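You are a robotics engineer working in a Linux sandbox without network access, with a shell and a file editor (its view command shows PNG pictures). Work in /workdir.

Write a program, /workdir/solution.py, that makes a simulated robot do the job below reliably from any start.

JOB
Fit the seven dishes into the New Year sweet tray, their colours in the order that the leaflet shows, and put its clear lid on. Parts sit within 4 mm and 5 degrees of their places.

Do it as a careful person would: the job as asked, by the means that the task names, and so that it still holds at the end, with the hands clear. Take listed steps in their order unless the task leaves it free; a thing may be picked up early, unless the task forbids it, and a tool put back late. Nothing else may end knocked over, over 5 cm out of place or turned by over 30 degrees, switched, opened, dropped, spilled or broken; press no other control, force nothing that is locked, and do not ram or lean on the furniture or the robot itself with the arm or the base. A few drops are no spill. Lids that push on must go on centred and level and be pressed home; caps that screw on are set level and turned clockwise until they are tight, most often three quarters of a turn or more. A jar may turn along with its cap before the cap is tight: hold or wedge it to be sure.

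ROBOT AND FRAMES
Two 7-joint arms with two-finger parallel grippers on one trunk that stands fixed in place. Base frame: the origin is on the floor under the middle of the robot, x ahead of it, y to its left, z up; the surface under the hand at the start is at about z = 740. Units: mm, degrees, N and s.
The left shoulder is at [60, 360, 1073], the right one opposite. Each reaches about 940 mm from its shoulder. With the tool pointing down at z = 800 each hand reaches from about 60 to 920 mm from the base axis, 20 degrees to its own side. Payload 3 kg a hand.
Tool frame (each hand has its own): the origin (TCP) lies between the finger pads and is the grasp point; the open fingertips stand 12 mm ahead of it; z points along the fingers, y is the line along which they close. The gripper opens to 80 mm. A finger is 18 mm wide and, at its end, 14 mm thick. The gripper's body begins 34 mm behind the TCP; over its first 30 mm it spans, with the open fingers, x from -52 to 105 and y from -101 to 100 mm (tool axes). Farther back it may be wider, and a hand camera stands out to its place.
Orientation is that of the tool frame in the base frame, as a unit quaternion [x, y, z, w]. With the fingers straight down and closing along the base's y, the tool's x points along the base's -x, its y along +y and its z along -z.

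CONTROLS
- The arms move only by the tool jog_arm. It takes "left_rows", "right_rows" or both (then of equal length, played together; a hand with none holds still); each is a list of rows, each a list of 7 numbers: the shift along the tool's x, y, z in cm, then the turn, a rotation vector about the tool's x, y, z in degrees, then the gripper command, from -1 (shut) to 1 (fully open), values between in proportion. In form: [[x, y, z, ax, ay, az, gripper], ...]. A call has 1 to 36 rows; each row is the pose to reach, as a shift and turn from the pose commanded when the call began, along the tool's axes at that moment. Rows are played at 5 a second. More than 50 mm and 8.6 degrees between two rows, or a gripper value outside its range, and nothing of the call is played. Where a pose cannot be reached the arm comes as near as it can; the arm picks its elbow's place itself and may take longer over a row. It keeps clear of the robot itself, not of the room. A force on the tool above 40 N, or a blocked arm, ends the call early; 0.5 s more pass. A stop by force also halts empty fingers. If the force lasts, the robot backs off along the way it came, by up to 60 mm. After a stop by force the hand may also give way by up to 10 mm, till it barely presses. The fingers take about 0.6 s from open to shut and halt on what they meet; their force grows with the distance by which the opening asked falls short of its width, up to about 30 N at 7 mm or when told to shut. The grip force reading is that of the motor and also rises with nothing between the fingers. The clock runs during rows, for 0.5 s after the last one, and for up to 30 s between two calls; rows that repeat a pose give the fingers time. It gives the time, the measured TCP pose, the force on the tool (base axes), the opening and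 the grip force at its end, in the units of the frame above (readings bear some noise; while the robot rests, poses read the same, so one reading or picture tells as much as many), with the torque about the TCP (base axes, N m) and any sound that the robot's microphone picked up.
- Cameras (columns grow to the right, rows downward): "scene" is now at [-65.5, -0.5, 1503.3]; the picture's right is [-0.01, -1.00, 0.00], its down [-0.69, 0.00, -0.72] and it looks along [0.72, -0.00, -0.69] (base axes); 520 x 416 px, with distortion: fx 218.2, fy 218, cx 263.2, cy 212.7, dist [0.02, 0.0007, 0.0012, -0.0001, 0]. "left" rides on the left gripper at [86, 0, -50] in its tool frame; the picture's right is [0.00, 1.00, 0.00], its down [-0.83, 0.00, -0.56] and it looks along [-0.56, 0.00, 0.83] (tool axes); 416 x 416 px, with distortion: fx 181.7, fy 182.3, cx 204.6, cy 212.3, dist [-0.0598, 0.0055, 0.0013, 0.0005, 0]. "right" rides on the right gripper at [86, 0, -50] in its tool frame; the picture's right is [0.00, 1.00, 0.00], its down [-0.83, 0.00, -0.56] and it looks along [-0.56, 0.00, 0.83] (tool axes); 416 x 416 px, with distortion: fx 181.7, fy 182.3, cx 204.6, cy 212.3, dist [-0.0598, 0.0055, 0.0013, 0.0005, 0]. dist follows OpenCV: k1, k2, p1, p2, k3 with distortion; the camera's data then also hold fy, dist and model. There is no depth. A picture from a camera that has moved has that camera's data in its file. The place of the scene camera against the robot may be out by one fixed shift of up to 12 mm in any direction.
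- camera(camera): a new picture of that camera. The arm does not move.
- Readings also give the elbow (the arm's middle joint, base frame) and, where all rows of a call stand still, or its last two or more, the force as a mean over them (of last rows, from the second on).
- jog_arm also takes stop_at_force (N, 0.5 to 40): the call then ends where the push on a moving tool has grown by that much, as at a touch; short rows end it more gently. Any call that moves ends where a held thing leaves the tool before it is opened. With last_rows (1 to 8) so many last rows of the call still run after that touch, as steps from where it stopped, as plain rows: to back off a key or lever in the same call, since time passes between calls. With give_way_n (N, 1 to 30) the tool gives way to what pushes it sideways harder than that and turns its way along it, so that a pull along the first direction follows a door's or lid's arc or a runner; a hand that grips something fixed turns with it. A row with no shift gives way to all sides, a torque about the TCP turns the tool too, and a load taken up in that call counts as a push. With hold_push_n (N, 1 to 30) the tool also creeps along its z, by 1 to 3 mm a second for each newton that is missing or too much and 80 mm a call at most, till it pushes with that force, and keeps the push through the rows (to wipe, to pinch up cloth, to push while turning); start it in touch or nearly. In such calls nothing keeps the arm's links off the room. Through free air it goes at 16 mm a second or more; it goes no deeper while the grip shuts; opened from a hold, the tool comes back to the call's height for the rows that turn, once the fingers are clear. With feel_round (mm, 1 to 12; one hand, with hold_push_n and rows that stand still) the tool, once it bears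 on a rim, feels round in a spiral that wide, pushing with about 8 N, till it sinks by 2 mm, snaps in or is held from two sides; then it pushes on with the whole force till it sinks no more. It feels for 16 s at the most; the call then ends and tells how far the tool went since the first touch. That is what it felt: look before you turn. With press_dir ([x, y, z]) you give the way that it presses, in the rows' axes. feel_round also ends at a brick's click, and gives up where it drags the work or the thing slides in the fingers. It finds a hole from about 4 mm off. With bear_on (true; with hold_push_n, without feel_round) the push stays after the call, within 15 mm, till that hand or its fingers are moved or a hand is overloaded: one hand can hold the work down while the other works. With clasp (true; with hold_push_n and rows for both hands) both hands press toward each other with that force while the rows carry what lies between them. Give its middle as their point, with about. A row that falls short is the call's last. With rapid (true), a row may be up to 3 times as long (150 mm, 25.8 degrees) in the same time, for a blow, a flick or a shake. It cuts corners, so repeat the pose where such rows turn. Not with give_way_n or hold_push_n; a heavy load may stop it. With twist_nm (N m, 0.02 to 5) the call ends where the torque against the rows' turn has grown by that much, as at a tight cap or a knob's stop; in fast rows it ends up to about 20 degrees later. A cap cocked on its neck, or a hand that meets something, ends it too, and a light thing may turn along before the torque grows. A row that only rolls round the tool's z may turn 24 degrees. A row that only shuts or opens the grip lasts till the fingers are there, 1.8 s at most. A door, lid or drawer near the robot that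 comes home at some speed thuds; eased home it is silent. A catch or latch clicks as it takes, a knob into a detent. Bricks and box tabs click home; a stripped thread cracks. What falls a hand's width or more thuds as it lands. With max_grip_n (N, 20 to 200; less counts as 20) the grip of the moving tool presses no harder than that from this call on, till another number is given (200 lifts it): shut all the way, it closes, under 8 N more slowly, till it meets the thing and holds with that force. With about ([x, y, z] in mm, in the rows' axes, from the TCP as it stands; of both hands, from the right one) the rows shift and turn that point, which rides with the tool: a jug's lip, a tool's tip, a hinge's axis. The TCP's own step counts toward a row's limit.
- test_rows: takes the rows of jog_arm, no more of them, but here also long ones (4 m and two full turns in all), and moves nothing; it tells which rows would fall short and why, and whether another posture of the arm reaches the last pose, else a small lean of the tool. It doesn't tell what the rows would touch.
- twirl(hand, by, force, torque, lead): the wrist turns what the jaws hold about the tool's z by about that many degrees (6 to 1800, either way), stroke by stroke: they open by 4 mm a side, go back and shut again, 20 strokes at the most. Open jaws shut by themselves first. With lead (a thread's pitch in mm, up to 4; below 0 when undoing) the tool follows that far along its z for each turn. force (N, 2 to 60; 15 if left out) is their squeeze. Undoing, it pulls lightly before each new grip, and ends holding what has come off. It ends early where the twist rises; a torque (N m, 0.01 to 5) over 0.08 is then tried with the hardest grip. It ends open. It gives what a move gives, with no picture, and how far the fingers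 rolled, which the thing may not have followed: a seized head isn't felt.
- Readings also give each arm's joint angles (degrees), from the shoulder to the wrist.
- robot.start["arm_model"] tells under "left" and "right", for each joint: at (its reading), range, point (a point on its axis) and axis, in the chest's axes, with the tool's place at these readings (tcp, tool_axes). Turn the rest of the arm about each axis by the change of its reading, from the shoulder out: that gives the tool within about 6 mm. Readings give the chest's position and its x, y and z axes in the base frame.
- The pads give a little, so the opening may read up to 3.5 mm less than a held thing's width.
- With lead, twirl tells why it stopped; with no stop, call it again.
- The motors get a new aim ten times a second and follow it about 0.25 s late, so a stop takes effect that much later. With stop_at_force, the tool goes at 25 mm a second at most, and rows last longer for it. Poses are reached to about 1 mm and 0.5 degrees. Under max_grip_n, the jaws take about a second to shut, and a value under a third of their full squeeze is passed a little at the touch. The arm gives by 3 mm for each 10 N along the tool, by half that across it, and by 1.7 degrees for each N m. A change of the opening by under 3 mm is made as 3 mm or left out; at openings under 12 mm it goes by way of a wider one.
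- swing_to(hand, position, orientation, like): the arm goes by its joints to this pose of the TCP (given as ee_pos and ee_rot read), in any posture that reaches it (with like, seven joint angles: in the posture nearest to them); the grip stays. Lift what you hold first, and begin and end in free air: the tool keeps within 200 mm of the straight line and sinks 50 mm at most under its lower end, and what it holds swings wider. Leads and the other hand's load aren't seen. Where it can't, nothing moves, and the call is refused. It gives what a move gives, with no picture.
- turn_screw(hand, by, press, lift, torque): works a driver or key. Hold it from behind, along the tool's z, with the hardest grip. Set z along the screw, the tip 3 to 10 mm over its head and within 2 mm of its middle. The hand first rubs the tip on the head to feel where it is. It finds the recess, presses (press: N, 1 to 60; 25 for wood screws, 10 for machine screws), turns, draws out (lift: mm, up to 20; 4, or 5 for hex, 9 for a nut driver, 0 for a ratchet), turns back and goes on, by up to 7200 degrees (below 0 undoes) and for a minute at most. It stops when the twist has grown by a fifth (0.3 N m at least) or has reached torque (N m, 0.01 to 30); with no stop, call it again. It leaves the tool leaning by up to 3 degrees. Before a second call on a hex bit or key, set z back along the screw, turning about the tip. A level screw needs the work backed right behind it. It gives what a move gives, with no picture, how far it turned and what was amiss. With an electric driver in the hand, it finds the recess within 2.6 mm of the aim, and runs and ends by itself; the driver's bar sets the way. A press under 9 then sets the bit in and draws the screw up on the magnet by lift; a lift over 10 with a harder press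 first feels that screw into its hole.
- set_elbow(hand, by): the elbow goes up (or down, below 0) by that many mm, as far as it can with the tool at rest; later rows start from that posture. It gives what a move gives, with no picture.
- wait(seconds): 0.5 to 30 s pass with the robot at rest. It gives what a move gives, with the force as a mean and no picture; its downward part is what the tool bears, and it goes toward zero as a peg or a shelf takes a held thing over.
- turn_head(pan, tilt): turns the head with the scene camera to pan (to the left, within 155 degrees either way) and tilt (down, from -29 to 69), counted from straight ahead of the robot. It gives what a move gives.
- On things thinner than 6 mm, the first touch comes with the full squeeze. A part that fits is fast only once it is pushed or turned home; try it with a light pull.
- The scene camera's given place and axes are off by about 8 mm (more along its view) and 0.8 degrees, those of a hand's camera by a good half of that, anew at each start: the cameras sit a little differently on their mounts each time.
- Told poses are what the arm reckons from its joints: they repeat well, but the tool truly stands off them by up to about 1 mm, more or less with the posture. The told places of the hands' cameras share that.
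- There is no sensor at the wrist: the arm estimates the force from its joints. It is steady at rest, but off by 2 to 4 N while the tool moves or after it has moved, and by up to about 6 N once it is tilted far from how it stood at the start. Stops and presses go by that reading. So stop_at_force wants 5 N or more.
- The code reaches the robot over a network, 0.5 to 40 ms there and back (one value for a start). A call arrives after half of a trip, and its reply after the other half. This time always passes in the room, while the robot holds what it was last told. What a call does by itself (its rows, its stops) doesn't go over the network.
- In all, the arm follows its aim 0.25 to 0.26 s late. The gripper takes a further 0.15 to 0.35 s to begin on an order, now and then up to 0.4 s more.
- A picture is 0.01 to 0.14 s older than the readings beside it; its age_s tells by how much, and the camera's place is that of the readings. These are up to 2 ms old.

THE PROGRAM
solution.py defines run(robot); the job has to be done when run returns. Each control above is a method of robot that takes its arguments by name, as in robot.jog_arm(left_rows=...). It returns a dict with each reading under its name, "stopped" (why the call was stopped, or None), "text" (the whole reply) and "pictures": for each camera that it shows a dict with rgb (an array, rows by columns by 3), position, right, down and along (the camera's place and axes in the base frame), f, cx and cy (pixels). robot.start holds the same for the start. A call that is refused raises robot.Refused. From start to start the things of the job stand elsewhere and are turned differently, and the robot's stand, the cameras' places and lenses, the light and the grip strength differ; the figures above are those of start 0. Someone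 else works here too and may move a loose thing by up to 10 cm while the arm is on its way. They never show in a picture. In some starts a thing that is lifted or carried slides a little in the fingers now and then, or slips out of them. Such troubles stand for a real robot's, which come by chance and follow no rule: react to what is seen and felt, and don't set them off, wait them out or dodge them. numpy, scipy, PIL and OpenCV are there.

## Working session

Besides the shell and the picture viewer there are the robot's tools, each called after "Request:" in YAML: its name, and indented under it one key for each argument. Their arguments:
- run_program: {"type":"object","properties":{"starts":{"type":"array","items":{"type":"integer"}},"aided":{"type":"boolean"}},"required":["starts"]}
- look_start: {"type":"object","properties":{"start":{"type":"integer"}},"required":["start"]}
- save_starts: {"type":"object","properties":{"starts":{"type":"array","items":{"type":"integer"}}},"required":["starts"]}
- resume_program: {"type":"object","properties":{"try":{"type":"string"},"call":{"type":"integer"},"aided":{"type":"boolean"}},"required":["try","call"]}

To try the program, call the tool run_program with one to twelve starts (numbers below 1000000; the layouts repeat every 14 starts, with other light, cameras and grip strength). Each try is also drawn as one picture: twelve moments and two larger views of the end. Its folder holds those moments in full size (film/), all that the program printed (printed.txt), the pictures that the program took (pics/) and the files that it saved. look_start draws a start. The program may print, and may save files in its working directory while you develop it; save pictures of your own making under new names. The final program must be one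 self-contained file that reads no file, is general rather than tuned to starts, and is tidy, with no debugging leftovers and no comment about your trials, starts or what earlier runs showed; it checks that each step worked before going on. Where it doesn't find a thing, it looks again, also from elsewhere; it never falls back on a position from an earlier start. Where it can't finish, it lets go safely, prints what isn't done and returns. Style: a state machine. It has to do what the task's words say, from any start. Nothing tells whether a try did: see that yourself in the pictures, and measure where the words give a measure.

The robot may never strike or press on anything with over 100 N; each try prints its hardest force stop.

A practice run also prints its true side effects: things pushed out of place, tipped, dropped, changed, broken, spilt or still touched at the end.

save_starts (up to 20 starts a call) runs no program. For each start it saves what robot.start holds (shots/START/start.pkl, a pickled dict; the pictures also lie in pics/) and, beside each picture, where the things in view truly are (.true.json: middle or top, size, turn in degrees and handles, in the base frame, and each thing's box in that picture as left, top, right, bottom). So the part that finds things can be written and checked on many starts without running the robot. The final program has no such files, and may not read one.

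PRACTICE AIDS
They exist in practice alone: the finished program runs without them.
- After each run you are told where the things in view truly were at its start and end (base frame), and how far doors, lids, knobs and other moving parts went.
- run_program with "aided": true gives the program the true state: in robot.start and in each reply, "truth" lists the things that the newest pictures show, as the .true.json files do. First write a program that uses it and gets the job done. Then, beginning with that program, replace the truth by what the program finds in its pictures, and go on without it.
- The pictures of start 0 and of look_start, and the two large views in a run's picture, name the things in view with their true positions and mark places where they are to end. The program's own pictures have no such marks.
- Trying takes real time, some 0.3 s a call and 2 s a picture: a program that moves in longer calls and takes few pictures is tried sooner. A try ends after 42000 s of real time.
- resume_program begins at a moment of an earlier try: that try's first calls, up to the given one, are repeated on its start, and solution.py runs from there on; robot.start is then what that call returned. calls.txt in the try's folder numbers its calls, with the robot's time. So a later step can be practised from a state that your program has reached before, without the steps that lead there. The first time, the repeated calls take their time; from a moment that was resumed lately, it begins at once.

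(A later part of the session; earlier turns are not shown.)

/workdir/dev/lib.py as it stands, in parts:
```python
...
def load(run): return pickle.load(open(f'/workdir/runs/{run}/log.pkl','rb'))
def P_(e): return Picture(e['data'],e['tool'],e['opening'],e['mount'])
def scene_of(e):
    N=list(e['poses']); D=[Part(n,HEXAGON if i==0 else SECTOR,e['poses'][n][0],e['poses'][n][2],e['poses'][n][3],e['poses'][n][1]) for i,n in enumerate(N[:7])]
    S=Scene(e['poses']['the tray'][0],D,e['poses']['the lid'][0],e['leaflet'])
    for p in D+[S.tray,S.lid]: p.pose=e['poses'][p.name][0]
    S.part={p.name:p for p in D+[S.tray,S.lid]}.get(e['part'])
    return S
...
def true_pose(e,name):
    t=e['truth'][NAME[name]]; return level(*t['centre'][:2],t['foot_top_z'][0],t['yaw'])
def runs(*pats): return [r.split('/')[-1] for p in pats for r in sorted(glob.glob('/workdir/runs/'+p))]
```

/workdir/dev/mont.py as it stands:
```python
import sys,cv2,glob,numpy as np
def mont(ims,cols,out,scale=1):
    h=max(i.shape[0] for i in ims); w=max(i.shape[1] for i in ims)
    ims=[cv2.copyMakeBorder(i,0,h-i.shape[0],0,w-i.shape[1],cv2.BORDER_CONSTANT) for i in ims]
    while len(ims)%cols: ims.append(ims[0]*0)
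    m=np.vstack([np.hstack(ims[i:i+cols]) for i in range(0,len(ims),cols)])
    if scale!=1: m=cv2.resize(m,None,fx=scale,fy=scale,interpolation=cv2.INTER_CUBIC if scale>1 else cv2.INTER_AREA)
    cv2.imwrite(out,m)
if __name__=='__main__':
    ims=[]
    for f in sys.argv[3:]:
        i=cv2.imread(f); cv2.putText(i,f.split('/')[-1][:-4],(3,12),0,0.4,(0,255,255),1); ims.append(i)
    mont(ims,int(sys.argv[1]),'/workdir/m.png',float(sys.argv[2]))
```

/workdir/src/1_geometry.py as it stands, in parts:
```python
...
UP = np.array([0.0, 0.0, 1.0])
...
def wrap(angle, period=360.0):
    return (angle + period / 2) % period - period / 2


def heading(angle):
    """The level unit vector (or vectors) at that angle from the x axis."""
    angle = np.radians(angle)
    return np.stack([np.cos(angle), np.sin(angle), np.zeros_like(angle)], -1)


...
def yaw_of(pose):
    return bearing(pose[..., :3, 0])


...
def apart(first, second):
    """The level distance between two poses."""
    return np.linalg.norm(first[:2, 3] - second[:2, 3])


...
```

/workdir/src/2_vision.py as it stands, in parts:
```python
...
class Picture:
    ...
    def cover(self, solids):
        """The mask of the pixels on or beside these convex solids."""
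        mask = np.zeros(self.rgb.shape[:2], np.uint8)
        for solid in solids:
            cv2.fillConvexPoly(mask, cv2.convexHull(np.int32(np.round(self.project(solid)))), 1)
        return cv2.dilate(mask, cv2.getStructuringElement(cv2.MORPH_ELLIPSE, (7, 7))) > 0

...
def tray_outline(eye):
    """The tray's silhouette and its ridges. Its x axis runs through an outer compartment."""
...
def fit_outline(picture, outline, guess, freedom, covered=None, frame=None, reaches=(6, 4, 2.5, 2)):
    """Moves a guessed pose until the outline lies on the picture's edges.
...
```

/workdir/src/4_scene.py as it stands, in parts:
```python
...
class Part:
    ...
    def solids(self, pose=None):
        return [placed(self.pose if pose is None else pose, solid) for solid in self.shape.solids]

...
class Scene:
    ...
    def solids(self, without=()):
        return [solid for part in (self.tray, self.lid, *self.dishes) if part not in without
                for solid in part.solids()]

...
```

```bash
cd /workdir/dev && cat > t12.py <<'E'
from lib import *
import lib
G=vars(lib); D=[]
for r in runs('017*','019*'):
  for e in load(r):
    if e['state'] in('align','check','approach') and e['part']!='the lid':
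        S=scene_of(e); T=true_pose(e,'the tray')
        if apart(S.part.pose,T)>80 or (e['state']=='approach' and e['part']!='the tray'): continue
        p=P_(e); cov=p.cover([s for d in S.dishes if apart(true_pose(e,d.name),T)<90 for s in d.solids(true_pose(e,d.name))])
        p.rgb=p.balanced=None; D.append((r,e['n'],e['state'],p,T,cov))
print(len(D))
def ev(tag,fz=1.5,part=None):
    R={}
    for r,n,st,p,T,cov in D:
        ol=tray_outline if part is None else (lambda eye:(lambda rows:rows[rows[:,9]==part])(tray_outline(eye)))
        f=fit_outline(p,ol,T,(6,6,fz,.1,.1,4),cov)
        if len(f.match.points)<30: continue
        u=heading(yaw_of(p.tool)); B=np.array([u,np.cross(UP,u),UP]); R.setdefault(st,[]).append(np.r_[B@(f.pose[:3,3]-T[:3,3]),wrap(yaw_of(f.pose)-yaw_of(T)),f.support])
    print(tag,*['%s %d %s+-%s'%(k,len(v),np.mean(v,0),np.std(v,0)) for k,v in R.items()],sep='\n     ')
if __name__=='__main__':
    ev('now'); ev('fz.3',.3); ev('sil',part=WARM); ev('ridge',part=GOLD)
    for prof in (((107,6),(107,9),(100.5,17),(98,23)),((107.5,6),(107.5,8.5),(100.5,17),(98,23)),((107,7),(106.5,9),(100,21),(98,23))):
        G['TRAY_PROFILE']=prof; ev(prof,part=WARM)
E
python t12.py
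```

```text
178
now
     approach 10 [-0.03  0.09  0.42 -0.16  0.89]+-[0.77 0.44 0.45 0.38 0.04]
     check 77 [ 0.52 -0.14  0.27  0.47  0.92]+-[0.84 0.69 0.57 0.55 0.06]
     align 91 [ 0.66 -0.24  0.39  0.49  0.92]+-[0.84 0.74 0.64 0.7  0.07]
fz.3
     approach 10 [-0.13  0.26  0.12 -0.16  0.88]+-[0.77 0.53 0.13 0.38 0.04]
     check 77 [ 0.5  -0.15  0.04  0.49  0.92]+-[0.82 0.69 0.1  0.53 0.06]
     align 91 [ 0.66 -0.27  0.07  0.5   0.91]+-[0.82 0.69 0.13 0.74 0.08]
sil
     approach 10 [ 0.13 -0.16 -0.34  0.    1.  ]+-[0.76 0.41 0.46 0.   0.  ]
     check 77 [ 0.61 -0.22  0.09  0.    0.99]+-[0.83 0.69 0.64 0.   0.02]
     align 91 [ 0.74 -0.27  0.24  0.    0.98]+-[0.82 0.76 0.62 0.   0.03]
ridge
     approach 10 [-0.43  0.69 -0.01 -0.22  0.92]+-[0.78 0.45 0.49 0.37 0.03]
     check 40 [0.01 0.61 0.03 0.07 0.89]+-[0.7  0.79 0.24 0.35 0.08]
     align 35 [-0.4   0.3  -0.06  0.04  0.84]+-[0.98 0.76 0.22 0.37 0.13]
((107, 6), (107, 9), (100.5, 17), (98, 23))
     approach 10 [ 0.04 -0.12 -0.47  0.01  1.  ]+-[0.76 0.42 0.48 0.   0.  ]
     check 77 [ 0.55 -0.22 -0.06  0.    0.99]+-[0.83 0.69 0.62 0.   0.02]
     align 91 [ 0.67 -0.27  0.1   0.    0.98]+-[0.82 0.76 0.62 0.   0.03]
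((107.5, 6), (107.5, 8.5), (100.5, 17), (98, 23))
     approach 10 [-0.26  0.29 -0.73  0.    1.  ]+-[0.76 0.43 0.46 0.   0.  ]
     check 77 [ 0.23 -0.19 -0.3   0.    0.99]+-[0.83 0.72 0.62 0.   0.02]
     align 91 [ 0.34 -0.35 -0.06  0.    0.98]+-[0.81 0.68 0.6  0.   0.03]
((107, 7), (106.5, 9), (100, 21), (98, 23))
     approach 10 [ 0.29 -0.28 -0.12 -0.    0.98]+-[0.75 0.4  0.47 0.   0.01]
     check 77 [ 0.75 -0.3   0.28  0.    0.97]+-[0.84 0.73 0.73 0.   0.04]
     align 91 [ 0.91 -0.3   0.38  0.    0.96]+-[0.84 0.8  0.75 0.   0.05]
```

```bash
cd /workdir; cat build.sh; cat src/1_geometry.py src/2_vision.py
```

```text
#!/bin/sh
# ./build.sh [dev [stress "(p,max per part,last n poses)" [seed]]]
cd /workdir
python - "$1" "${2:-(0,0,0)}" "${3:-0}" <<'P'
import glob,sys
s='\n\n\n'.join(open(f).read().strip('\n') for f in sorted(glob.glob('src/*.py')))+'\n'
if sys.argv[1]=='dev': s+=open('dev/trace.py').read().replace('@STRESS@',sys.argv[2]).replace('@SEED@',sys.argv[3])
open('solution.py','w').write(s); compile(s,'s','exec')
P
"""Fits seven dishes into the New Year sweet tray as its leaflet shows, and puts the lid on.

The parts are found by fitting their outlines to the hand cameras' pictures. Each dish is
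pinched by a wall, since the tray has no room for fingers around it. The job runs as a state
machine (class Job). Units: mm, degrees, N. Poses are 4 x 4 matrices in the base frame.
"""
import itertools
from dataclasses import dataclass

import cv2
import numpy as np
from scipy.optimize import least_squares, linear_sum_assignment
from scipy.spatial.transform import Rotation, Slerp

# ------------------------------------------------------------------ measures of the parts
TABLE = 740.0
DISH_HEIGHT, RIM_HEIGHT, RIM_RADIUS, SWEETS_HEIGHT = 33.0, 31.5, 1.3, 21.0
SLOT_RADIUS = 64.0                  # from the tray's middle to the middle of an outer dish
TRAY_RADIUS, TRAY_FLOOR, TRAY_HEIGHT = 107.0, 9.0, 23.0
TRAY_WALL_INSIDE, TRAY_WALL_MIDDLE = 95.5, 98.3
TRAY_PROFILE = ((107.0, 6.0), (107.0, 8.5), (100.5, 17.0), (98.0, 23.0))    # radius, height
RIDGE_SECTION = np.array([(-1.0, 9.0), (1.0, 9.0), (1.0, 15.5), (0.0, 18.5), (-1.0, 15.5)])
RIDGE_APOTHEM = 31.8
LID_RADIUS, LID_PLATE, LID_HEIGHT, LID_SEAT = 105.0, 42.0, 66.0, 9.0
KNOB_PROFILE = ((10.8, 46.0), (10.8, 61.3), (6.7, 66.0))
KNOB_MIDDLE = 56.0
LEAFLET_WIDTH, LEAFLET_LENGTH, LEAFLET_LEAN, LEAFLET_FOOT = 420.0, 297.0, 30.0, 6.0
PLAN_MIDDLE, PLAN_RADIUS = (151.5, 63.0, 0.0), 45.5     # the leaflet's view from above

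UP = np.array([0.0, 0.0, 1.0])


# ------------------------------------------------------------------ geometry
def unit(vectors):
    return vectors / np.maximum(np.linalg.norm(vectors, axis=-1, keepdims=True), 1e-9)


def wrap(angle, period=360.0):
    return (angle + period / 2) % period - period / 2


def heading(angle):
    """The level unit vector (or vectors) at that angle from the x axis."""
    angle = np.radians(angle)
    return np.stack([np.cos(angle), np.sin(angle), np.zeros_like(angle)], -1)


def bearing(vector):
    return np.degrees(np.arctan2(vector[..., 1], vector[..., 0]))


def screw(values):
    """The pose made of a shift and a rotation vector."""
    matrix = np.eye(4)
    matrix[:3, :3] = cv2.Rodrigues(np.radians(np.asarray(values[3:6], float)))[0]
    matrix[:3, 3] = values[:3]
    return matrix


def level(x=0.0, y=0.0, z=0.0, yaw=0.0):
    return screw([x, y, z, 0.0, 0.0, yaw])


def raised(pose, height):
    return level(z=height) @ pose


def inverse(pose):
    return np.linalg.inv(pose)


def placed(pose, points):
    """Points given in the frame of a pose (or of each of several), in the outer frame."""
    shift = pose[:3, 3] if pose.ndim == 2 else pose[..., None, :3, 3]
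    return points @ pose[..., :3, :3].swapaxes(-1, -2) + shift


def yaw_of(pose):
    return bearing(pose[..., :3, 0])


def tilt_of(pose):
    return np.degrees(np.arccos(np.clip(abs(pose[2, 2]), 0.0, 1.0)))


def turn_between(first, second):
    return np.degrees(Rotation.from_matrix(first[:3, :3].T @ second[:3, :3]).magnitude())


def apart(first, second):
    """The level distance between two poses."""
    return np.linalg.norm(first[:2, 3] - second[:2, 3])


def flattened(pose, z):
    return level(pose[0, 3], pose[1, 3], z, yaw_of(pose))


def circle(radius, z, count):
    return heading(np.arange(count) * 360.0 / count) * radius + UP * z


def cross_level(eye, points, z):
    """Where the lines of sight from the eye to the points pass the height z."""
    rays = points - eye
    return eye + rays * ((z - eye[2]) / np.minimum(rays[:, 2], -1e-6))[:, None]


def convex_hull(points):
    """The hull of level points, counter-clockwise."""
    return cv2.convexHull(np.float32(points[:, :2]))[:, 0].astype(float)


def depth_inside(polygon, points):
    """How far the points lie inside a convex, counter-clockwise polygon."""
    sides = unit(np.roll(polygon, -1, 0) - polygon)
    offsets = points[..., None, :2] - polygon
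    return (sides[:, 0] * offsets[..., 1] - sides[:, 1] * offsets[..., 0]).min(-1)


def along_sides(starts, ends, spacing, margin):
    """Evenly spread points on straight sides, and the sides' directions there."""
    points, tangents = [], []
    for start, end in zip(starts, ends):
        length = np.linalg.norm(end - start)
        steps = np.linspace(margin, length - margin, int((length - 2 * margin) / spacing) + 1)
        points.append(start + unit(end - start) * steps[:, None])
        tangents.append(np.tile(unit(end - start), (len(steps), 1)))
    return np.vstack(points), np.vstack(tangents)


# ------------------------------------------------------------------ pictures
CHANNELS = LIGHT, WARM, GOLD = range(3)     # the ways in which a picture is read
WEAKEST_EDGE = 3.0


class Picture:
    """A hand camera's picture, with the pose and the opening of that hand."""

    def __init__(self, data, tool, opening, mount):
        self.rgb = np.asarray(data["rgb"], np.float32)
        self.tool = tool
        self.focal = np.array([data["f"], data.get("fy", data["f"])])
        self.centre = np.array([data["cx"], data["cy"]])
        self.distortion = np.asarray(data.get("dist", np.zeros(5)), float)
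        self.told = np.eye(4)
        axes = np.array([data["right"], data["down"], data["along"]], float).T
        self.told[:3, :3] = Rotation.from_matrix(axes).as_matrix()
        self.told[:3, 3] = data["position"]
        self.set_mount(mount)
        self.balanced = self.rgb / self._colour_cast()
        red, green, blue = self.balanced.transpose(2, 0, 1)
        smooth = cv2.GaussianBlur(green + blue, (0, 0), 1.0)
        self.channels = [cv2.GaussianBlur(channel, (0, 0), 0.5) for channel in (
            self.rgb.mean(2), red - blue, 200.0 * (green - blue) / (smooth + 20.0))]
        self.gripper = self.cover(self._gripper_solids(opening))

    def set_mount(self, mount):
        """Corrects the told pose of the camera by the error of its mount."""
        self.camera = self.told @ screw(mount)
        self.eye = self.camera[:3, 3]

    def _colour_cast(self):
        """The commonest nearly grey colour, which is the table's."""
        pixels = cv2.blur(self.rgb, (5, 5))[:-50:3, ::3].reshape(-1, 3) + 1.0
        pixels = pixels[(pixels.max(1) < 240) & (pixels.min(1) > 25)]
        ratios = np.log(pixels[:, [0, 2]] / pixels[:, [1]])
        counts, bins, _ = np.histogram2d(*ratios.T, bins=50, range=[[-0.45, 0.45]] * 2)
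        peak = np.unravel_index(cv2.GaussianBlur(counts, (0, 0), 1.0).argmax(), counts.shape)
        red, blue = np.exp(bins[list(peak)] + (bins[1] - bins[0]) / 2)
        return np.float32([red, 1.0, blue])

    def _gripper_solids(self, opening):
        def block(*levels):
            return np.array([(x, y, z) for half, ys, z in levels for x in (-half, half) for y in ys])

        pad = block((9.5, (0, 14), 12), (9.5, (0, 17), -6))
        link = block((9.5, (6, 17), 0), (10, (8, 27), -22), (12, (6, 32), -36))
        fingers = [(part + [0, opening / 2, 0]) * [1, side, 1]
                   for part in (pad, link) for side in (-1, 1)]
        body = [block((24, (y, y + 25), -36), (34, (y, y + 25), -55)) for y in range(-100, 100, 25)]
        return [placed(self.tool, solid) for solid in fingers + body]

    def project(self, points):
        local = (points - self.eye) @ self.camera[:3, :3]
        flat = local[..., :2] / np.maximum(local[..., 2:], 1.0)
        flat = flat * np.minimum(1.0, 2.2 / np.linalg.norm(flat + 1e-9, axis=-1, keepdims=True))
        x, y = flat[..., 0], flat[..., 1]
        square = x * x + y * y
        k1, k2, p1, p2, k3 = self.distortion
        radial = 1 + square * (k1 + square * (k2 + square * k3))
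        bent = np.stack([x * radial + 2 * p1 * x * y + p2 * (square + 2 * x * x),
                         y * radial + p1 * (square + 2 * y * y) + 2 * p2 * x * y], -1)
        return bent * self.focal + self.centre

    def cover(self, solids):
        """The mask of the pixels on or beside these convex solids."""
        mask = np.zeros(self.rgb.shape[:2], np.uint8)
        for solid in solids:
            cv2.fillConvexPoly(mask, cv2.convexHull(np.int32(np.round(self.project(solid)))), 1)
        return cv2.dilate(mask, cv2.getStructuringElement(cv2.MORPH_ELLIPSE, (7, 7))) > 0

    def shows(self, pixels, covered=None):
        """Which pixels lie in the picture, off the gripper and off the covered mask."""
        height, width = self.gripper.shape
        columns = np.clip(np.round(pixels[..., 0]), 0, width - 1).astype(int)
        rows = np.clip(np.round(pixels[..., 1]), 0, height - 1).astype(int)
        hidden = self.gripper if covered is None else self.gripper | covered
        inside = (columns > 3) & (columns < width - 4) & (rows > 3) & (rows < height - 4)
        return inside & ~hidden[rows, columns]

    @staticmethod
    def sample(image, pixels):
        """The image's values at a two-dimensional array of pixels."""
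        return cv2.remap(image, np.float32(pixels), None, cv2.INTER_LINEAR,
                         borderMode=cv2.BORDER_REPLICATE)

    def colour(self, points, covered=None):
        """The median colour of those points that are in view, or None."""
        pixels = self.project(points)
        pixels = pixels[self.shows(pixels, covered)]
        if len(pixels) < 8:
            return None
        values = self.sample(self.balanced, pixels[None])[0]
        sound = self.sample(self.rgb, pixels[None])[0].max(1) < 245
        return np.median(values[sound] if sound.sum() >= 8 else values, 0)


def saturation(rgb):
    return 1.0 - (rgb.min(-1) + 8.0) / (rgb.max(-1) + 8.0)


def hue(rgb):
    red, green, blue = np.moveaxis(rgb, -1, 0)
    return np.degrees(np.arctan2(np.sqrt(3) * (green - blue), 2 * red - green - blue))


def colour_gap(first, second):
    return np.hypot(wrap(hue(first) - hue(second)), 25 * (saturation(first) - saturation(second)))


# ------------------------------------------------------------------ outlines of the parts
# An outline is an array with one row for each edge point, in the frame of its part: the point,
# the edge's direction, the direction in which the channel's value rises, and that channel.
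def edges(points, tangents, rising, channel):
    return np.column_stack([points, tangents, rising, np.full(len(points), channel)])


def swept_edges(eye, points, tangents, section, channel):
    """Both silhouettes of a bar with that cross-section, which runs through the points."""
    across = np.cross(UP, tangents)
    corners = points[:, None] + across[:, None] * section[:, :1] + UP * section[:, 1:]
    sideways = unit(np.cross(corners.mean(1) - eye, tangents))
    spread = (unit(corners - eye) * sideways[:, None]).sum(-1)
    rows = np.arange(len(points))
    return np.vstack([edges(corners[rows, spread.argmin(1)], tangents, sideways, channel),
                      edges(corners[rows, spread.argmax(1)], tangents, -sideways, channel)])


def turned_edges(eye, profile, count, channel):
    """The silhouette of a round part, made of the outermost arcs of its profile's circles."""
    found = []
    for radius, z in profile:
        points = circle(radius, z, count)
        outermost = np.ones(count, bool)
        for other, height in profile:
            outermost &= np.linalg.norm(cross_level(eye, points, height)[:, :2], axis=1) > other - 1e-3
        outward = circle(1.0, 0.0, count)[outermost]
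        found.append(edges(points[outermost], np.cross(UP, outward), -outward, channel))
    return found


class DishShape:
    """A thin-walled dish. Its frame stands in the middle of its foot."""

    def __init__(self, corners, period):
        self.corners = np.asarray(corners, float)
        self.period = period
        foot = np.column_stack([self.corners, np.zeros(len(corners))])
        self.sides = foot, np.roll(foot, -1, 0)
        self.rim, self.tangents = along_sides(*self.sides, 3.5, 3.0)
        self.rim += UP * RIM_HEIGHT
        outside = foot + unit(foot) * 1.6
        self.solids = [np.vstack([outside, outside + UP * DISH_HEIGHT])]
        grid = np.mgrid[-45:46:2, -45:46:2, 0:1].reshape(3, -1).T
        self.sweets = grid[depth_inside(self.corners, grid) > 5] + UP * SWEETS_HEIGHT

    def outline(self, eye):
        return swept_edges(eye, self.rim, self.tangents, circle(RIM_RADIUS, 0, 16)[:, :2], LIGHT)

    def colour(self, picture, pose, covered=None):
        eye = placed(inverse(pose), picture.eye)
        visible = depth_inside(self.corners, cross_level(eye, self.sweets, DISH_HEIGHT)) > 4
        return picture.colour(placed(pose, self.sweets[visible]), covered)


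SECTOR = DishShape(np.array([(35.6, -16.2), (81.8, -42.9), (89.7, -22.4), (92.45, 0.0), (89.7, 22.4),
                             (81.8, 42.9), (35.6, 16.2)]) - [SLOT_RADIUS, 0.0], 360.0)
HEXAGON = DishShape(heading(np.arange(30.0, 360.0, 60.0))[:, :2] * 28.0 / np.cos(np.pi / 6), 60.0)


def tray_outline(eye):
    """The tray's silhouette and its ridges. Its x axis runs through an outer compartment."""
    spokes = heading(np.arange(30.0, 360.0, 60.0))
    hub = spokes * RIDGE_APOTHEM / np.cos(np.pi / 6)
    points, tangents = along_sides(np.vstack([hub, hub]),
                                   np.vstack([np.roll(hub, -1, 0), spokes * 90.0]), 5.0, 6.0)
    ridges = swept_edges(eye, points, tangents, RIDGE_SECTION, GOLD)
    over_wall = np.linalg.norm(cross_level(eye, ridges[:, :3], TRAY_HEIGHT)[:, :2], axis=1)
    return np.vstack(turned_edges(eye, TRAY_PROFILE, 120, WARM)
                     + [ridges[over_wall < TRAY_WALL_INSIDE - 3]])


def knob_outline(eye):
    """The silhouette of the lid's knob. The lid's frame stands in the middle of its foot."""
    (radius, low), (_, high), _ = KNOB_PROFILE
    swing = np.degrees(np.arccos(min(1.0, radius / np.linalg.norm(eye[:2]))))
    found = turned_edges(eye, KNOB_PROFILE, 40, WARM)
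    if np.linalg.norm(eye[:2]) > 3 * radius:
        for outward in heading(bearing(eye) + np.array([-swing, swing])):
            points = outward * radius + UP * np.linspace(low, high, 5)[:, None]
            found.append(edges(points, np.tile(UP, (5, 1)), np.tile(-outward, (5, 1)), WARM))
    return np.vstack(found)


@dataclass(eq=False)
class RoundShape:
    outline: object
    solids: list
    period: float


def cylinder(radius, low, high):
    return np.vstack([circle(radius, low, 36), circle(radius, high, 36)])


TRAY = RoundShape(tray_outline, [cylinder(TRAY_RADIUS, 0, TRAY_HEIGHT)], 60.0)
LID = RoundShape(knob_outline, [cylinder(LID_RADIUS, 0, LID_PLATE), cylinder(20.0, LID_PLATE, LID_HEIGHT)], 30.0)
SHEET = screw([0.0, 0.0, LEAFLET_FOOT, 90.0 - LEAFLET_LEAN, 0.0, 0.0])
< truncated lines 350-424 >
... + after[best], -1e-6)
    offsets = steps[best[1]] + 0.25 * np.clip((before[best] - after[best]) / bend, -1, 1)
    weights = np.where(peaks[best], np.clip(here[best] / 4.0, 0.0, 1.0), 0.0)
    return Match(rows[:, :3], pixels + normals * offsets[:, None], normals, channels, weights,
                 seen.mean())


def fit_outline(picture, outline, guess, freedom, covered=None, frame=None, reaches=(6, 4, 2.5, 2)):
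    """Moves a guessed pose until the outline lies on the picture's edges.

    `freedom` tells how far the pose may be off along and about the axes of `frame`. Blur widens
    thin lines, so each channel also gets an offset of its edges.
    """
    frame = guess if frame is None else frame
    local = inverse(frame) @ guess
    stiffness = 1.0 / np.square(np.r_[freedom, [0.3] * len(CHANNELS)])
    values = np.zeros(len(stiffness))
    for reach in reaches:
        match = match_edges(picture, outline, frame @ screw(values) @ local, reach, covered)
        widening = np.eye(len(CHANNELS))[match.channels]

        def misses(trial):
            return match.misses(picture, frame @ screw(trial) @ local) - widening @ trial[6:]

        errors = misses(values)
        slopes = np.column_stack([(misses(values + 0.01 * step) - errors) / 0.01
                                  for step in np.eye(len(values))[:6]] + [-widening])
        for scale in (reach, reach / 2, reach / 3):
            weighted = slopes.T * match.weights / (1 + (errors / scale) ** 2) ** 2
            change = np.linalg.solve(weighted @ slopes + np.diag(stiffness),
                                     -weighted @ errors - stiffness * values)
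            values, errors = values + change, errors + slopes @ change
    hits = (match.weights > 0) & (abs(errors) < 0.9)
    return Fit(frame @ screw(values) @ local, hits.sum() / max(len(hits), 12), match)


STANDING = (15.0, 15.0, 1.0, 0.1, 0.1, 10.0)        # the freedom of a part that stands level
LOOSE = (10.0, 10.0, 8.0, 8.0, 8.0, 10.0)
HELD = (4.0, 1.0, 4.0, 2.0, 6.0, 2.0)               # along and about the tool's axes
MOUNT_ERROR = (5.0, 5.0, 8.0, 0.4, 0.4, 0.4)        # along and about the camera's axes


# ------------------------------------------------------------------ searching the table
class TableView:
    """A picture redrawn as a map of the level plane at some height over the table."""
    CELL = 2.0
    GRID = np.mgrid[400:1100:CELL, -650:600:CELL].transpose(1, 2, 0)

    def __init__(self, picture, height, covered=None):
        self.z = TABLE + height
        points = np.dstack([self.GRID, np.full(self.GRID.shape[:2], self.z)])
        self.pixels = picture.project(points)
        distance = np.linalg.norm(points - picture.eye, axis=-1)
        self.valid = (picture.shows(self.pixels, covered) & (distance < 520)
                      & (picture.eye[2] - self.z > 0.38 * distance))
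        self.rgb = picture.sample(picture.balanced, self.pixels)
        self.coloured = np.clip((saturation(self.rgb) - 0.12) / 0.15, 0, 1) * self.valid

    def mean_within(self, values, inner, outer, least):
        """The mean of the visible values in a ring about each cell; 0 if too little is seen."""
        size = int(outer / self.CELL)
        radii = np.hypot(*np.mgrid[-size:size + 1, -size:size + 1]) * self.CELL
        kernel = np.float32((radii >= inner) & (radii <= outer))
        total, count = (cv2.filter2D(np.float32(layer), -1, kernel / kernel.sum(),
                                     borderType=cv2.BORDER_CONSTANT)
                        for layer in (values * self.valid, self.valid))
        return total / np.maximum(count, least)

    def peaks(self, scores, least, distance, count):
        """The cells of the highest scores that lie at least that distance apart."""
        scores = np.float32(scores)
        for _ in range(count):
            row, column = np.unravel_index(scores.argmax(), scores.shape)
            if scores[row, column] < least:
                return
            yield row, column
            cv2.circle(scores, (int(column), int(row)), int(distance / self.CELL), 0.0, -1)


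@dataclass
class Sighting:
    shape: DishShape
    pose: np.ndarray
    colour: np.ndarray
    quality: float


def rim_scores(view, shape, rows, columns):
    """For each of these cells, how well a rim fits about it, and at which yaw."""
    white = cv2.GaussianBlur(np.log(view.rgb.min(2) + 15.0), (0, 0), 0.5)
    border = 30
    lines = []
    for x, y, _ in heading(np.arange(0.0, 180.0, 15.0)) * 5.0 / view.CELL:
        beside = (cv2.warpAffine(white, np.float32([[1, 0, side * y], [0, 1, side * x]]),
                                 white.shape[::-1]) for side in (-1, 1))
        line = sum(np.clip((white - other) / 0.25, -0.3, 1) for other in beside) / 2
        lines.append(np.pad(np.where(view.valid, line, 0.3), border))
    lines = np.array(lines)
    yaws = np.arange(0.0, shape.period, 4.0)
    scores = []
    for yaw in yaws:
        cells = np.round(placed(level(yaw=yaw), shape.rim[::2]) / view.CELL).astype(int) + border
        ways = np.round((bearing(shape.tangents[::2]) + yaw + 90) / 15).astype(int) % 12
        scores.append(lines[ways, rows[:, None] + cells[:, 0], columns[:, None] + cells[:, 1]].mean(1))
    return np.max(scores, 0), yaws[np.argmax(scores, 0)]


def find_dishes(picture, covered=None, foot=0.0):
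    """The dishes that stand with their feet at that height over the table."""
    view = TableView(picture, foot + RIM_HEIGHT, covered)
    rows, columns = np.nonzero(view.mean_within(view.coloured, 0, 26, 0.6) > 0.12)
    if not len(rows):
        return []
    found = []
    for shape in (SECTOR, HEXAGON):
        scores, yaws = np.zeros((2, *view.valid.shape))
        scores[rows, columns], yaws[rows, columns] = rim_scores(view, shape, rows, columns)
        for cell in view.peaks(scores, 0.42, 12, 16):
            guess = level(*view.GRID[cell], TABLE + foot, yaws[cell])
            fit = fit_outline(picture, shape.outline, guess, (6, 6, 2.5, 0.1, 0.1, 6), covered,
                              reaches=(3, 2.5, 2))
            colour = shape.colour(picture, fit.pose, covered)
            rim = picture.colour(placed(fit.pose, shape.rim), covered)
            if (fit.support > 0.55 and fit.match.share_in_view > 0.7 and colour is not None
                    and saturation(colour) > 0.13 and saturation(rim) < 0.35):
                quality = fit.support * np.sqrt(fit.match.share_in_view) * (0.5 + scores[cell] / 2)
                found.append(Sighting(shape, fit.pose, colour, quality))
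    return distinct(found)


def distinct(sightings):
    """Of sightings that overlap, the best one."""
    kept = []
    for sighting in sorted(sightings, key=lambda each: -each.quality):
        if all(apart(sighting.pose, other.pose) > 45 for other in kept):
            kept.append(sighting)
    return kept


def fit_loose(picture, shape, guess):
    """Fits a dish that may stand at any height and aslant."""
    for reaches in ((8, 5, 3), (4, 2.5, 2)):
        fit = fit_outline(picture, shape.outline, guess, LOOSE, None, guess @ level(z=RIM_HEIGHT), reaches)
        guess = fit.pose
    return fit


def aslant_guesses(picture, shape, colour):
    """Poses in which a dish of that colour may lie aslant or on top of other things."""
    white = np.log(picture.balanced.min(2) + 15.0)
    lines = cv2.morphologyEx(cv2.GaussianBlur(white, (0, 0), 0.8), cv2.MORPH_TOPHAT,
                             cv2.getStructuringElement(cv2.MORPH_ELLIPSE, (9, 9)))
    lines = cv2.GaussianBlur(np.clip(lines / 0.25, 0, 1) * (saturation(picture.balanced) < 0.3), (0, 0), 2.0)
    view = TableView(picture, 45.0)
    alike = view.coloured * (abs(wrap(hue(view.rgb) - hue(colour))) < 14.0)
    ringed = view.mean_within(picture.sample(lines, view.pixels), 18, 46, 0.6)
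    cells = list(view.peaks((view.mean_within(alike, 0, 8, 0.6) > 0.6) * ringed, 0.02, 5, 90))
    if not cells:
        return []
    leans = [screw(np.r_[0, 0, 0, tilt * axis]) for tilt, count in ((0, 1), (17, 6), (34, 10), (51, 12))
             for axis in circle(1.0, 0.0, count)]
    turns = np.array([lean @ level(z=-RIM_HEIGHT, yaw=yaw)
                      for lean in leans for yaw in np.arange(0.0, shape.period, 10.0)])
    rims = placed(turns, shape.rim[::3])
    seeds = np.array([np.r_[view.GRID[cell], view.z] for cell in cells])
    middles = np.vstack([cross_level(picture.eye, seeds, TABLE + height) for height in (36.0, 54.0, 72.0)])
    scores = np.array([picture.sample(lines, picture.project(rims + middle)).mean(1) for middle in middles])
    return [level(*middles[scores[:, turn].argmax()]) @ turns[turn] for turn in np.argsort(-scores.max(0))[:14]]


def find_tray(picture, covered=None):
    """The best fit of the tray: a large red disc."""
    view = TableView(picture, 14.0, covered)
    red = np.clip((view.rgb[..., 0] / (view.rgb[..., 1:].max(2) + 5) - 1.3) / 0.4, 0, 1)
    scores = view.mean_within(red, 70, 102, 0.6) - view.mean_within(red, 112, 130, 0.6)
    fits = []
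    for cell in view.peaks(scores, 0.3, 60, 2):
        guess = level(*view.GRID[cell], TABLE)
        centred = fit_outline(picture, tray_outline, guess, STANDING[:5] + (0.1,), covered,
                              reaches=(12, 6, 3)).pose
        fits += [fit_outline(picture, tray_outline, centred @ level(yaw=yaw), (3, 3, 2.5, 0.1, 0.1, 6),
                             covered, reaches=(4, 2.5, 2)) for yaw in np.arange(0.0, 60.0, 6.0)]
    fits = [fit for fit in fits if fit.support > 0.55 and fit.match.share_in_view > 0.3]
    return max(fits, key=lambda fit: fit.support, default=None)


def golden_spots(picture):
    """Points on the lines of sight to small, vividly golden spots, such as the lid's knob."""
    view = TableView(picture, KNOB_MIDDLE + 10.0)
    golden = (np.clip((saturation(view.rgb) - 0.3) / 0.2, 0, 1) * (abs(hue(view.rgb) - 35.0) < 25.0))
    scores = view.mean_within(golden, 0, 8, 0.9) - 2 * view.mean_within(golden, 22, 32, 0.5)
    return [np.r_[view.GRID[cell], view.z] for cell in view.peaks(scores, 0.4, 30, 6)]


def fit_knob(picture, guess, freedom=(8, 8, 0.5, 0.1, 0.1, 0.1)):
    """The fit of the lid's knob, or None."""
    fit = fit_outline(picture, knob_outline, guess, freedom, frame=level(*placed(guess, UP * KNOB_MIDDLE)))
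    return fit if fit.support > 0.7 and fit.match.share_in_view > 0.7 else None


def lid_under(picture, spot, rise=0.0, lean=np.zeros(3)):
    """The pose of a lid whose knob shows at that spot, with its middle raised and leaning so."""
    turned = screw(np.r_[0.0, 0.0, rise, lean])
    knob = placed(turned, UP * KNOB_MIDDLE)
    return level(*cross_level(picture.eye, spot[None], TABLE + knob[2])[0] - knob) @ turned


def find_leaflet(picture):
    """The fit of the leaflet, which stands behind the parts and faces the robot."""
    outline = moved_outline(sheet_outline, SHEET)
    rows = outline(picture.eye)
    light = np.log(cv2.GaussianBlur(picture.channels[LIGHT], (0, 0), 1.0) + 10.0)
    places = np.mgrid[860:1140:7.0, -400:300:7.0, TABLE:TABLE + 1].reshape(3, -1).T
    guesses = []
    for yaw in np.arange(-120.0, -59.0, 3.0):
        inside, outside = (
            picture.project(places[:, None] + placed(level(yaw=yaw), rows[:, :3] + step * rows[:, 6:9]))
            for step in (6.0, -6.0))
        contrast = picture.sample(light, inside) - picture.sample(light, outside)
        scores = (np.clip(contrast, -0.2, 0.2) * picture.shows(inside) * picture.shows(outside)).mean(1)
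        guesses.append((scores.max(), level(*places[scores.argmax()], yaw)))
    fits = [fit_outline(picture, outline, guess, (10, 10, 3, 1, 0.1, 4))
            for _, guess in sorted(guesses, key=lambda each: -each[0])[:3]]
    fits = [fit for fit in fits if fit.support > 0.82 and fit.match.share_in_view > 0.7]
    return max(fits, key=lambda fit: fit.support, default=None)


def leaflet_colours(picture, leaflet):
    """The colours of the six outer dishes in the view from above, counter-clockwise from the right."""
    radii, swings = np.mgrid[0.45:0.76:0.05, -12:13:4].reshape(2, -1)
    return [picture.colour(placed(leaflet @ SHEET,
                                  heading(angle + swings) * radii[:, None] * PLAN_RADIUS + PLAN_MIDDLE))
            for angle in range(0, 360, 60)]


def fit_held(picture, shape, guess):
    """The pose of a part between the fingers, where it may have slid or swung; or None."""
    def fit_from(x, z, swing):
        start = picture.tool @ screw([x, 0, z, 0, swing, 0]) @ inverse(picture.tool) @ guess
        return fit_outline(picture, shape.outline, start, HELD, frame=picture.tool)

    fit = fit_from(0, 0, 0)
    if fit.support < 0.8:
        fit = max([fit] + [fit_from(*slip) for slip in itertools.product((-6, 0, 6), (0, 5), range(-24, 25, 8))],
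                  key=lambda each: each.support)
    return fit.pose if fit.support > 0.55 else None


class Calibration:
    """Finds the error of a camera's mount that makes views of one dish from all sides agree."""

    def __init__(self, shape, pose):
        self.shape, self.pose, self.mount = shape, pose, np.zeros(6)
        self.views = []

    def add(self, picture):
        picture.set_mount(self.mount)
        shifts = itertools.product((0.0, -14.0, 14.0), repeat=2)
        guesses = [level(x, y) @ self.pose for x, y in shifts]
        guesses += [each.pose for each in find_dishes(picture)
                    if each.shape is self.shape and apart(each.pose, self.pose) < 30.0]
        fit = best_of(fit_loose(picture, self.shape, guess) for guess in guesses)
        if fit.support > 0.75:
            self.views.append((picture, fit))
            self._adjust()

    def _adjust(self):
        def misses(values):
            pose, offsets = level(*values[6:8], TABLE, values[8]), values[9:].reshape(-1, 3)
            errors = [values[:6] / MOUNT_ERROR, offsets.ravel() / 0.5]
            for (picture, fit), offset in zip(self.views, offsets):
                picture.set_mount(values[:6])
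                errors.append(fit.match.misses(picture, level(*offset) @ pose) * fit.match.weights)
            return np.concatenate(errors)

        values = np.r_[self.mount, self.pose[:2, 3], yaw_of(self.pose), np.zeros(3 * len(self.views))]
        for loss in ("linear", "soft_l1"):
            values = least_squares(misses, values, loss=loss, x_scale="jac", max_nfev=25).x
        self.mount, self.pose = values[:6], level(*values[6:8], TABLE, values[8])

    def agrees(self):
        """Whether the views are enough, and all show the dish at one place."""
        for picture, _ in self.views:
            picture.set_mount(self.mount)
            fit = fit_outline(picture, self.shape.outline, self.pose, (6, 6, 6, 0.5, 0.5, 3))
            if fit.support < 0.7 or apart(fit.pose, self.pose) > 1.3 or abs(fit.pose[2, 3] - TABLE) > 3.0:
                return False
        return len(self.views) >= 4
```

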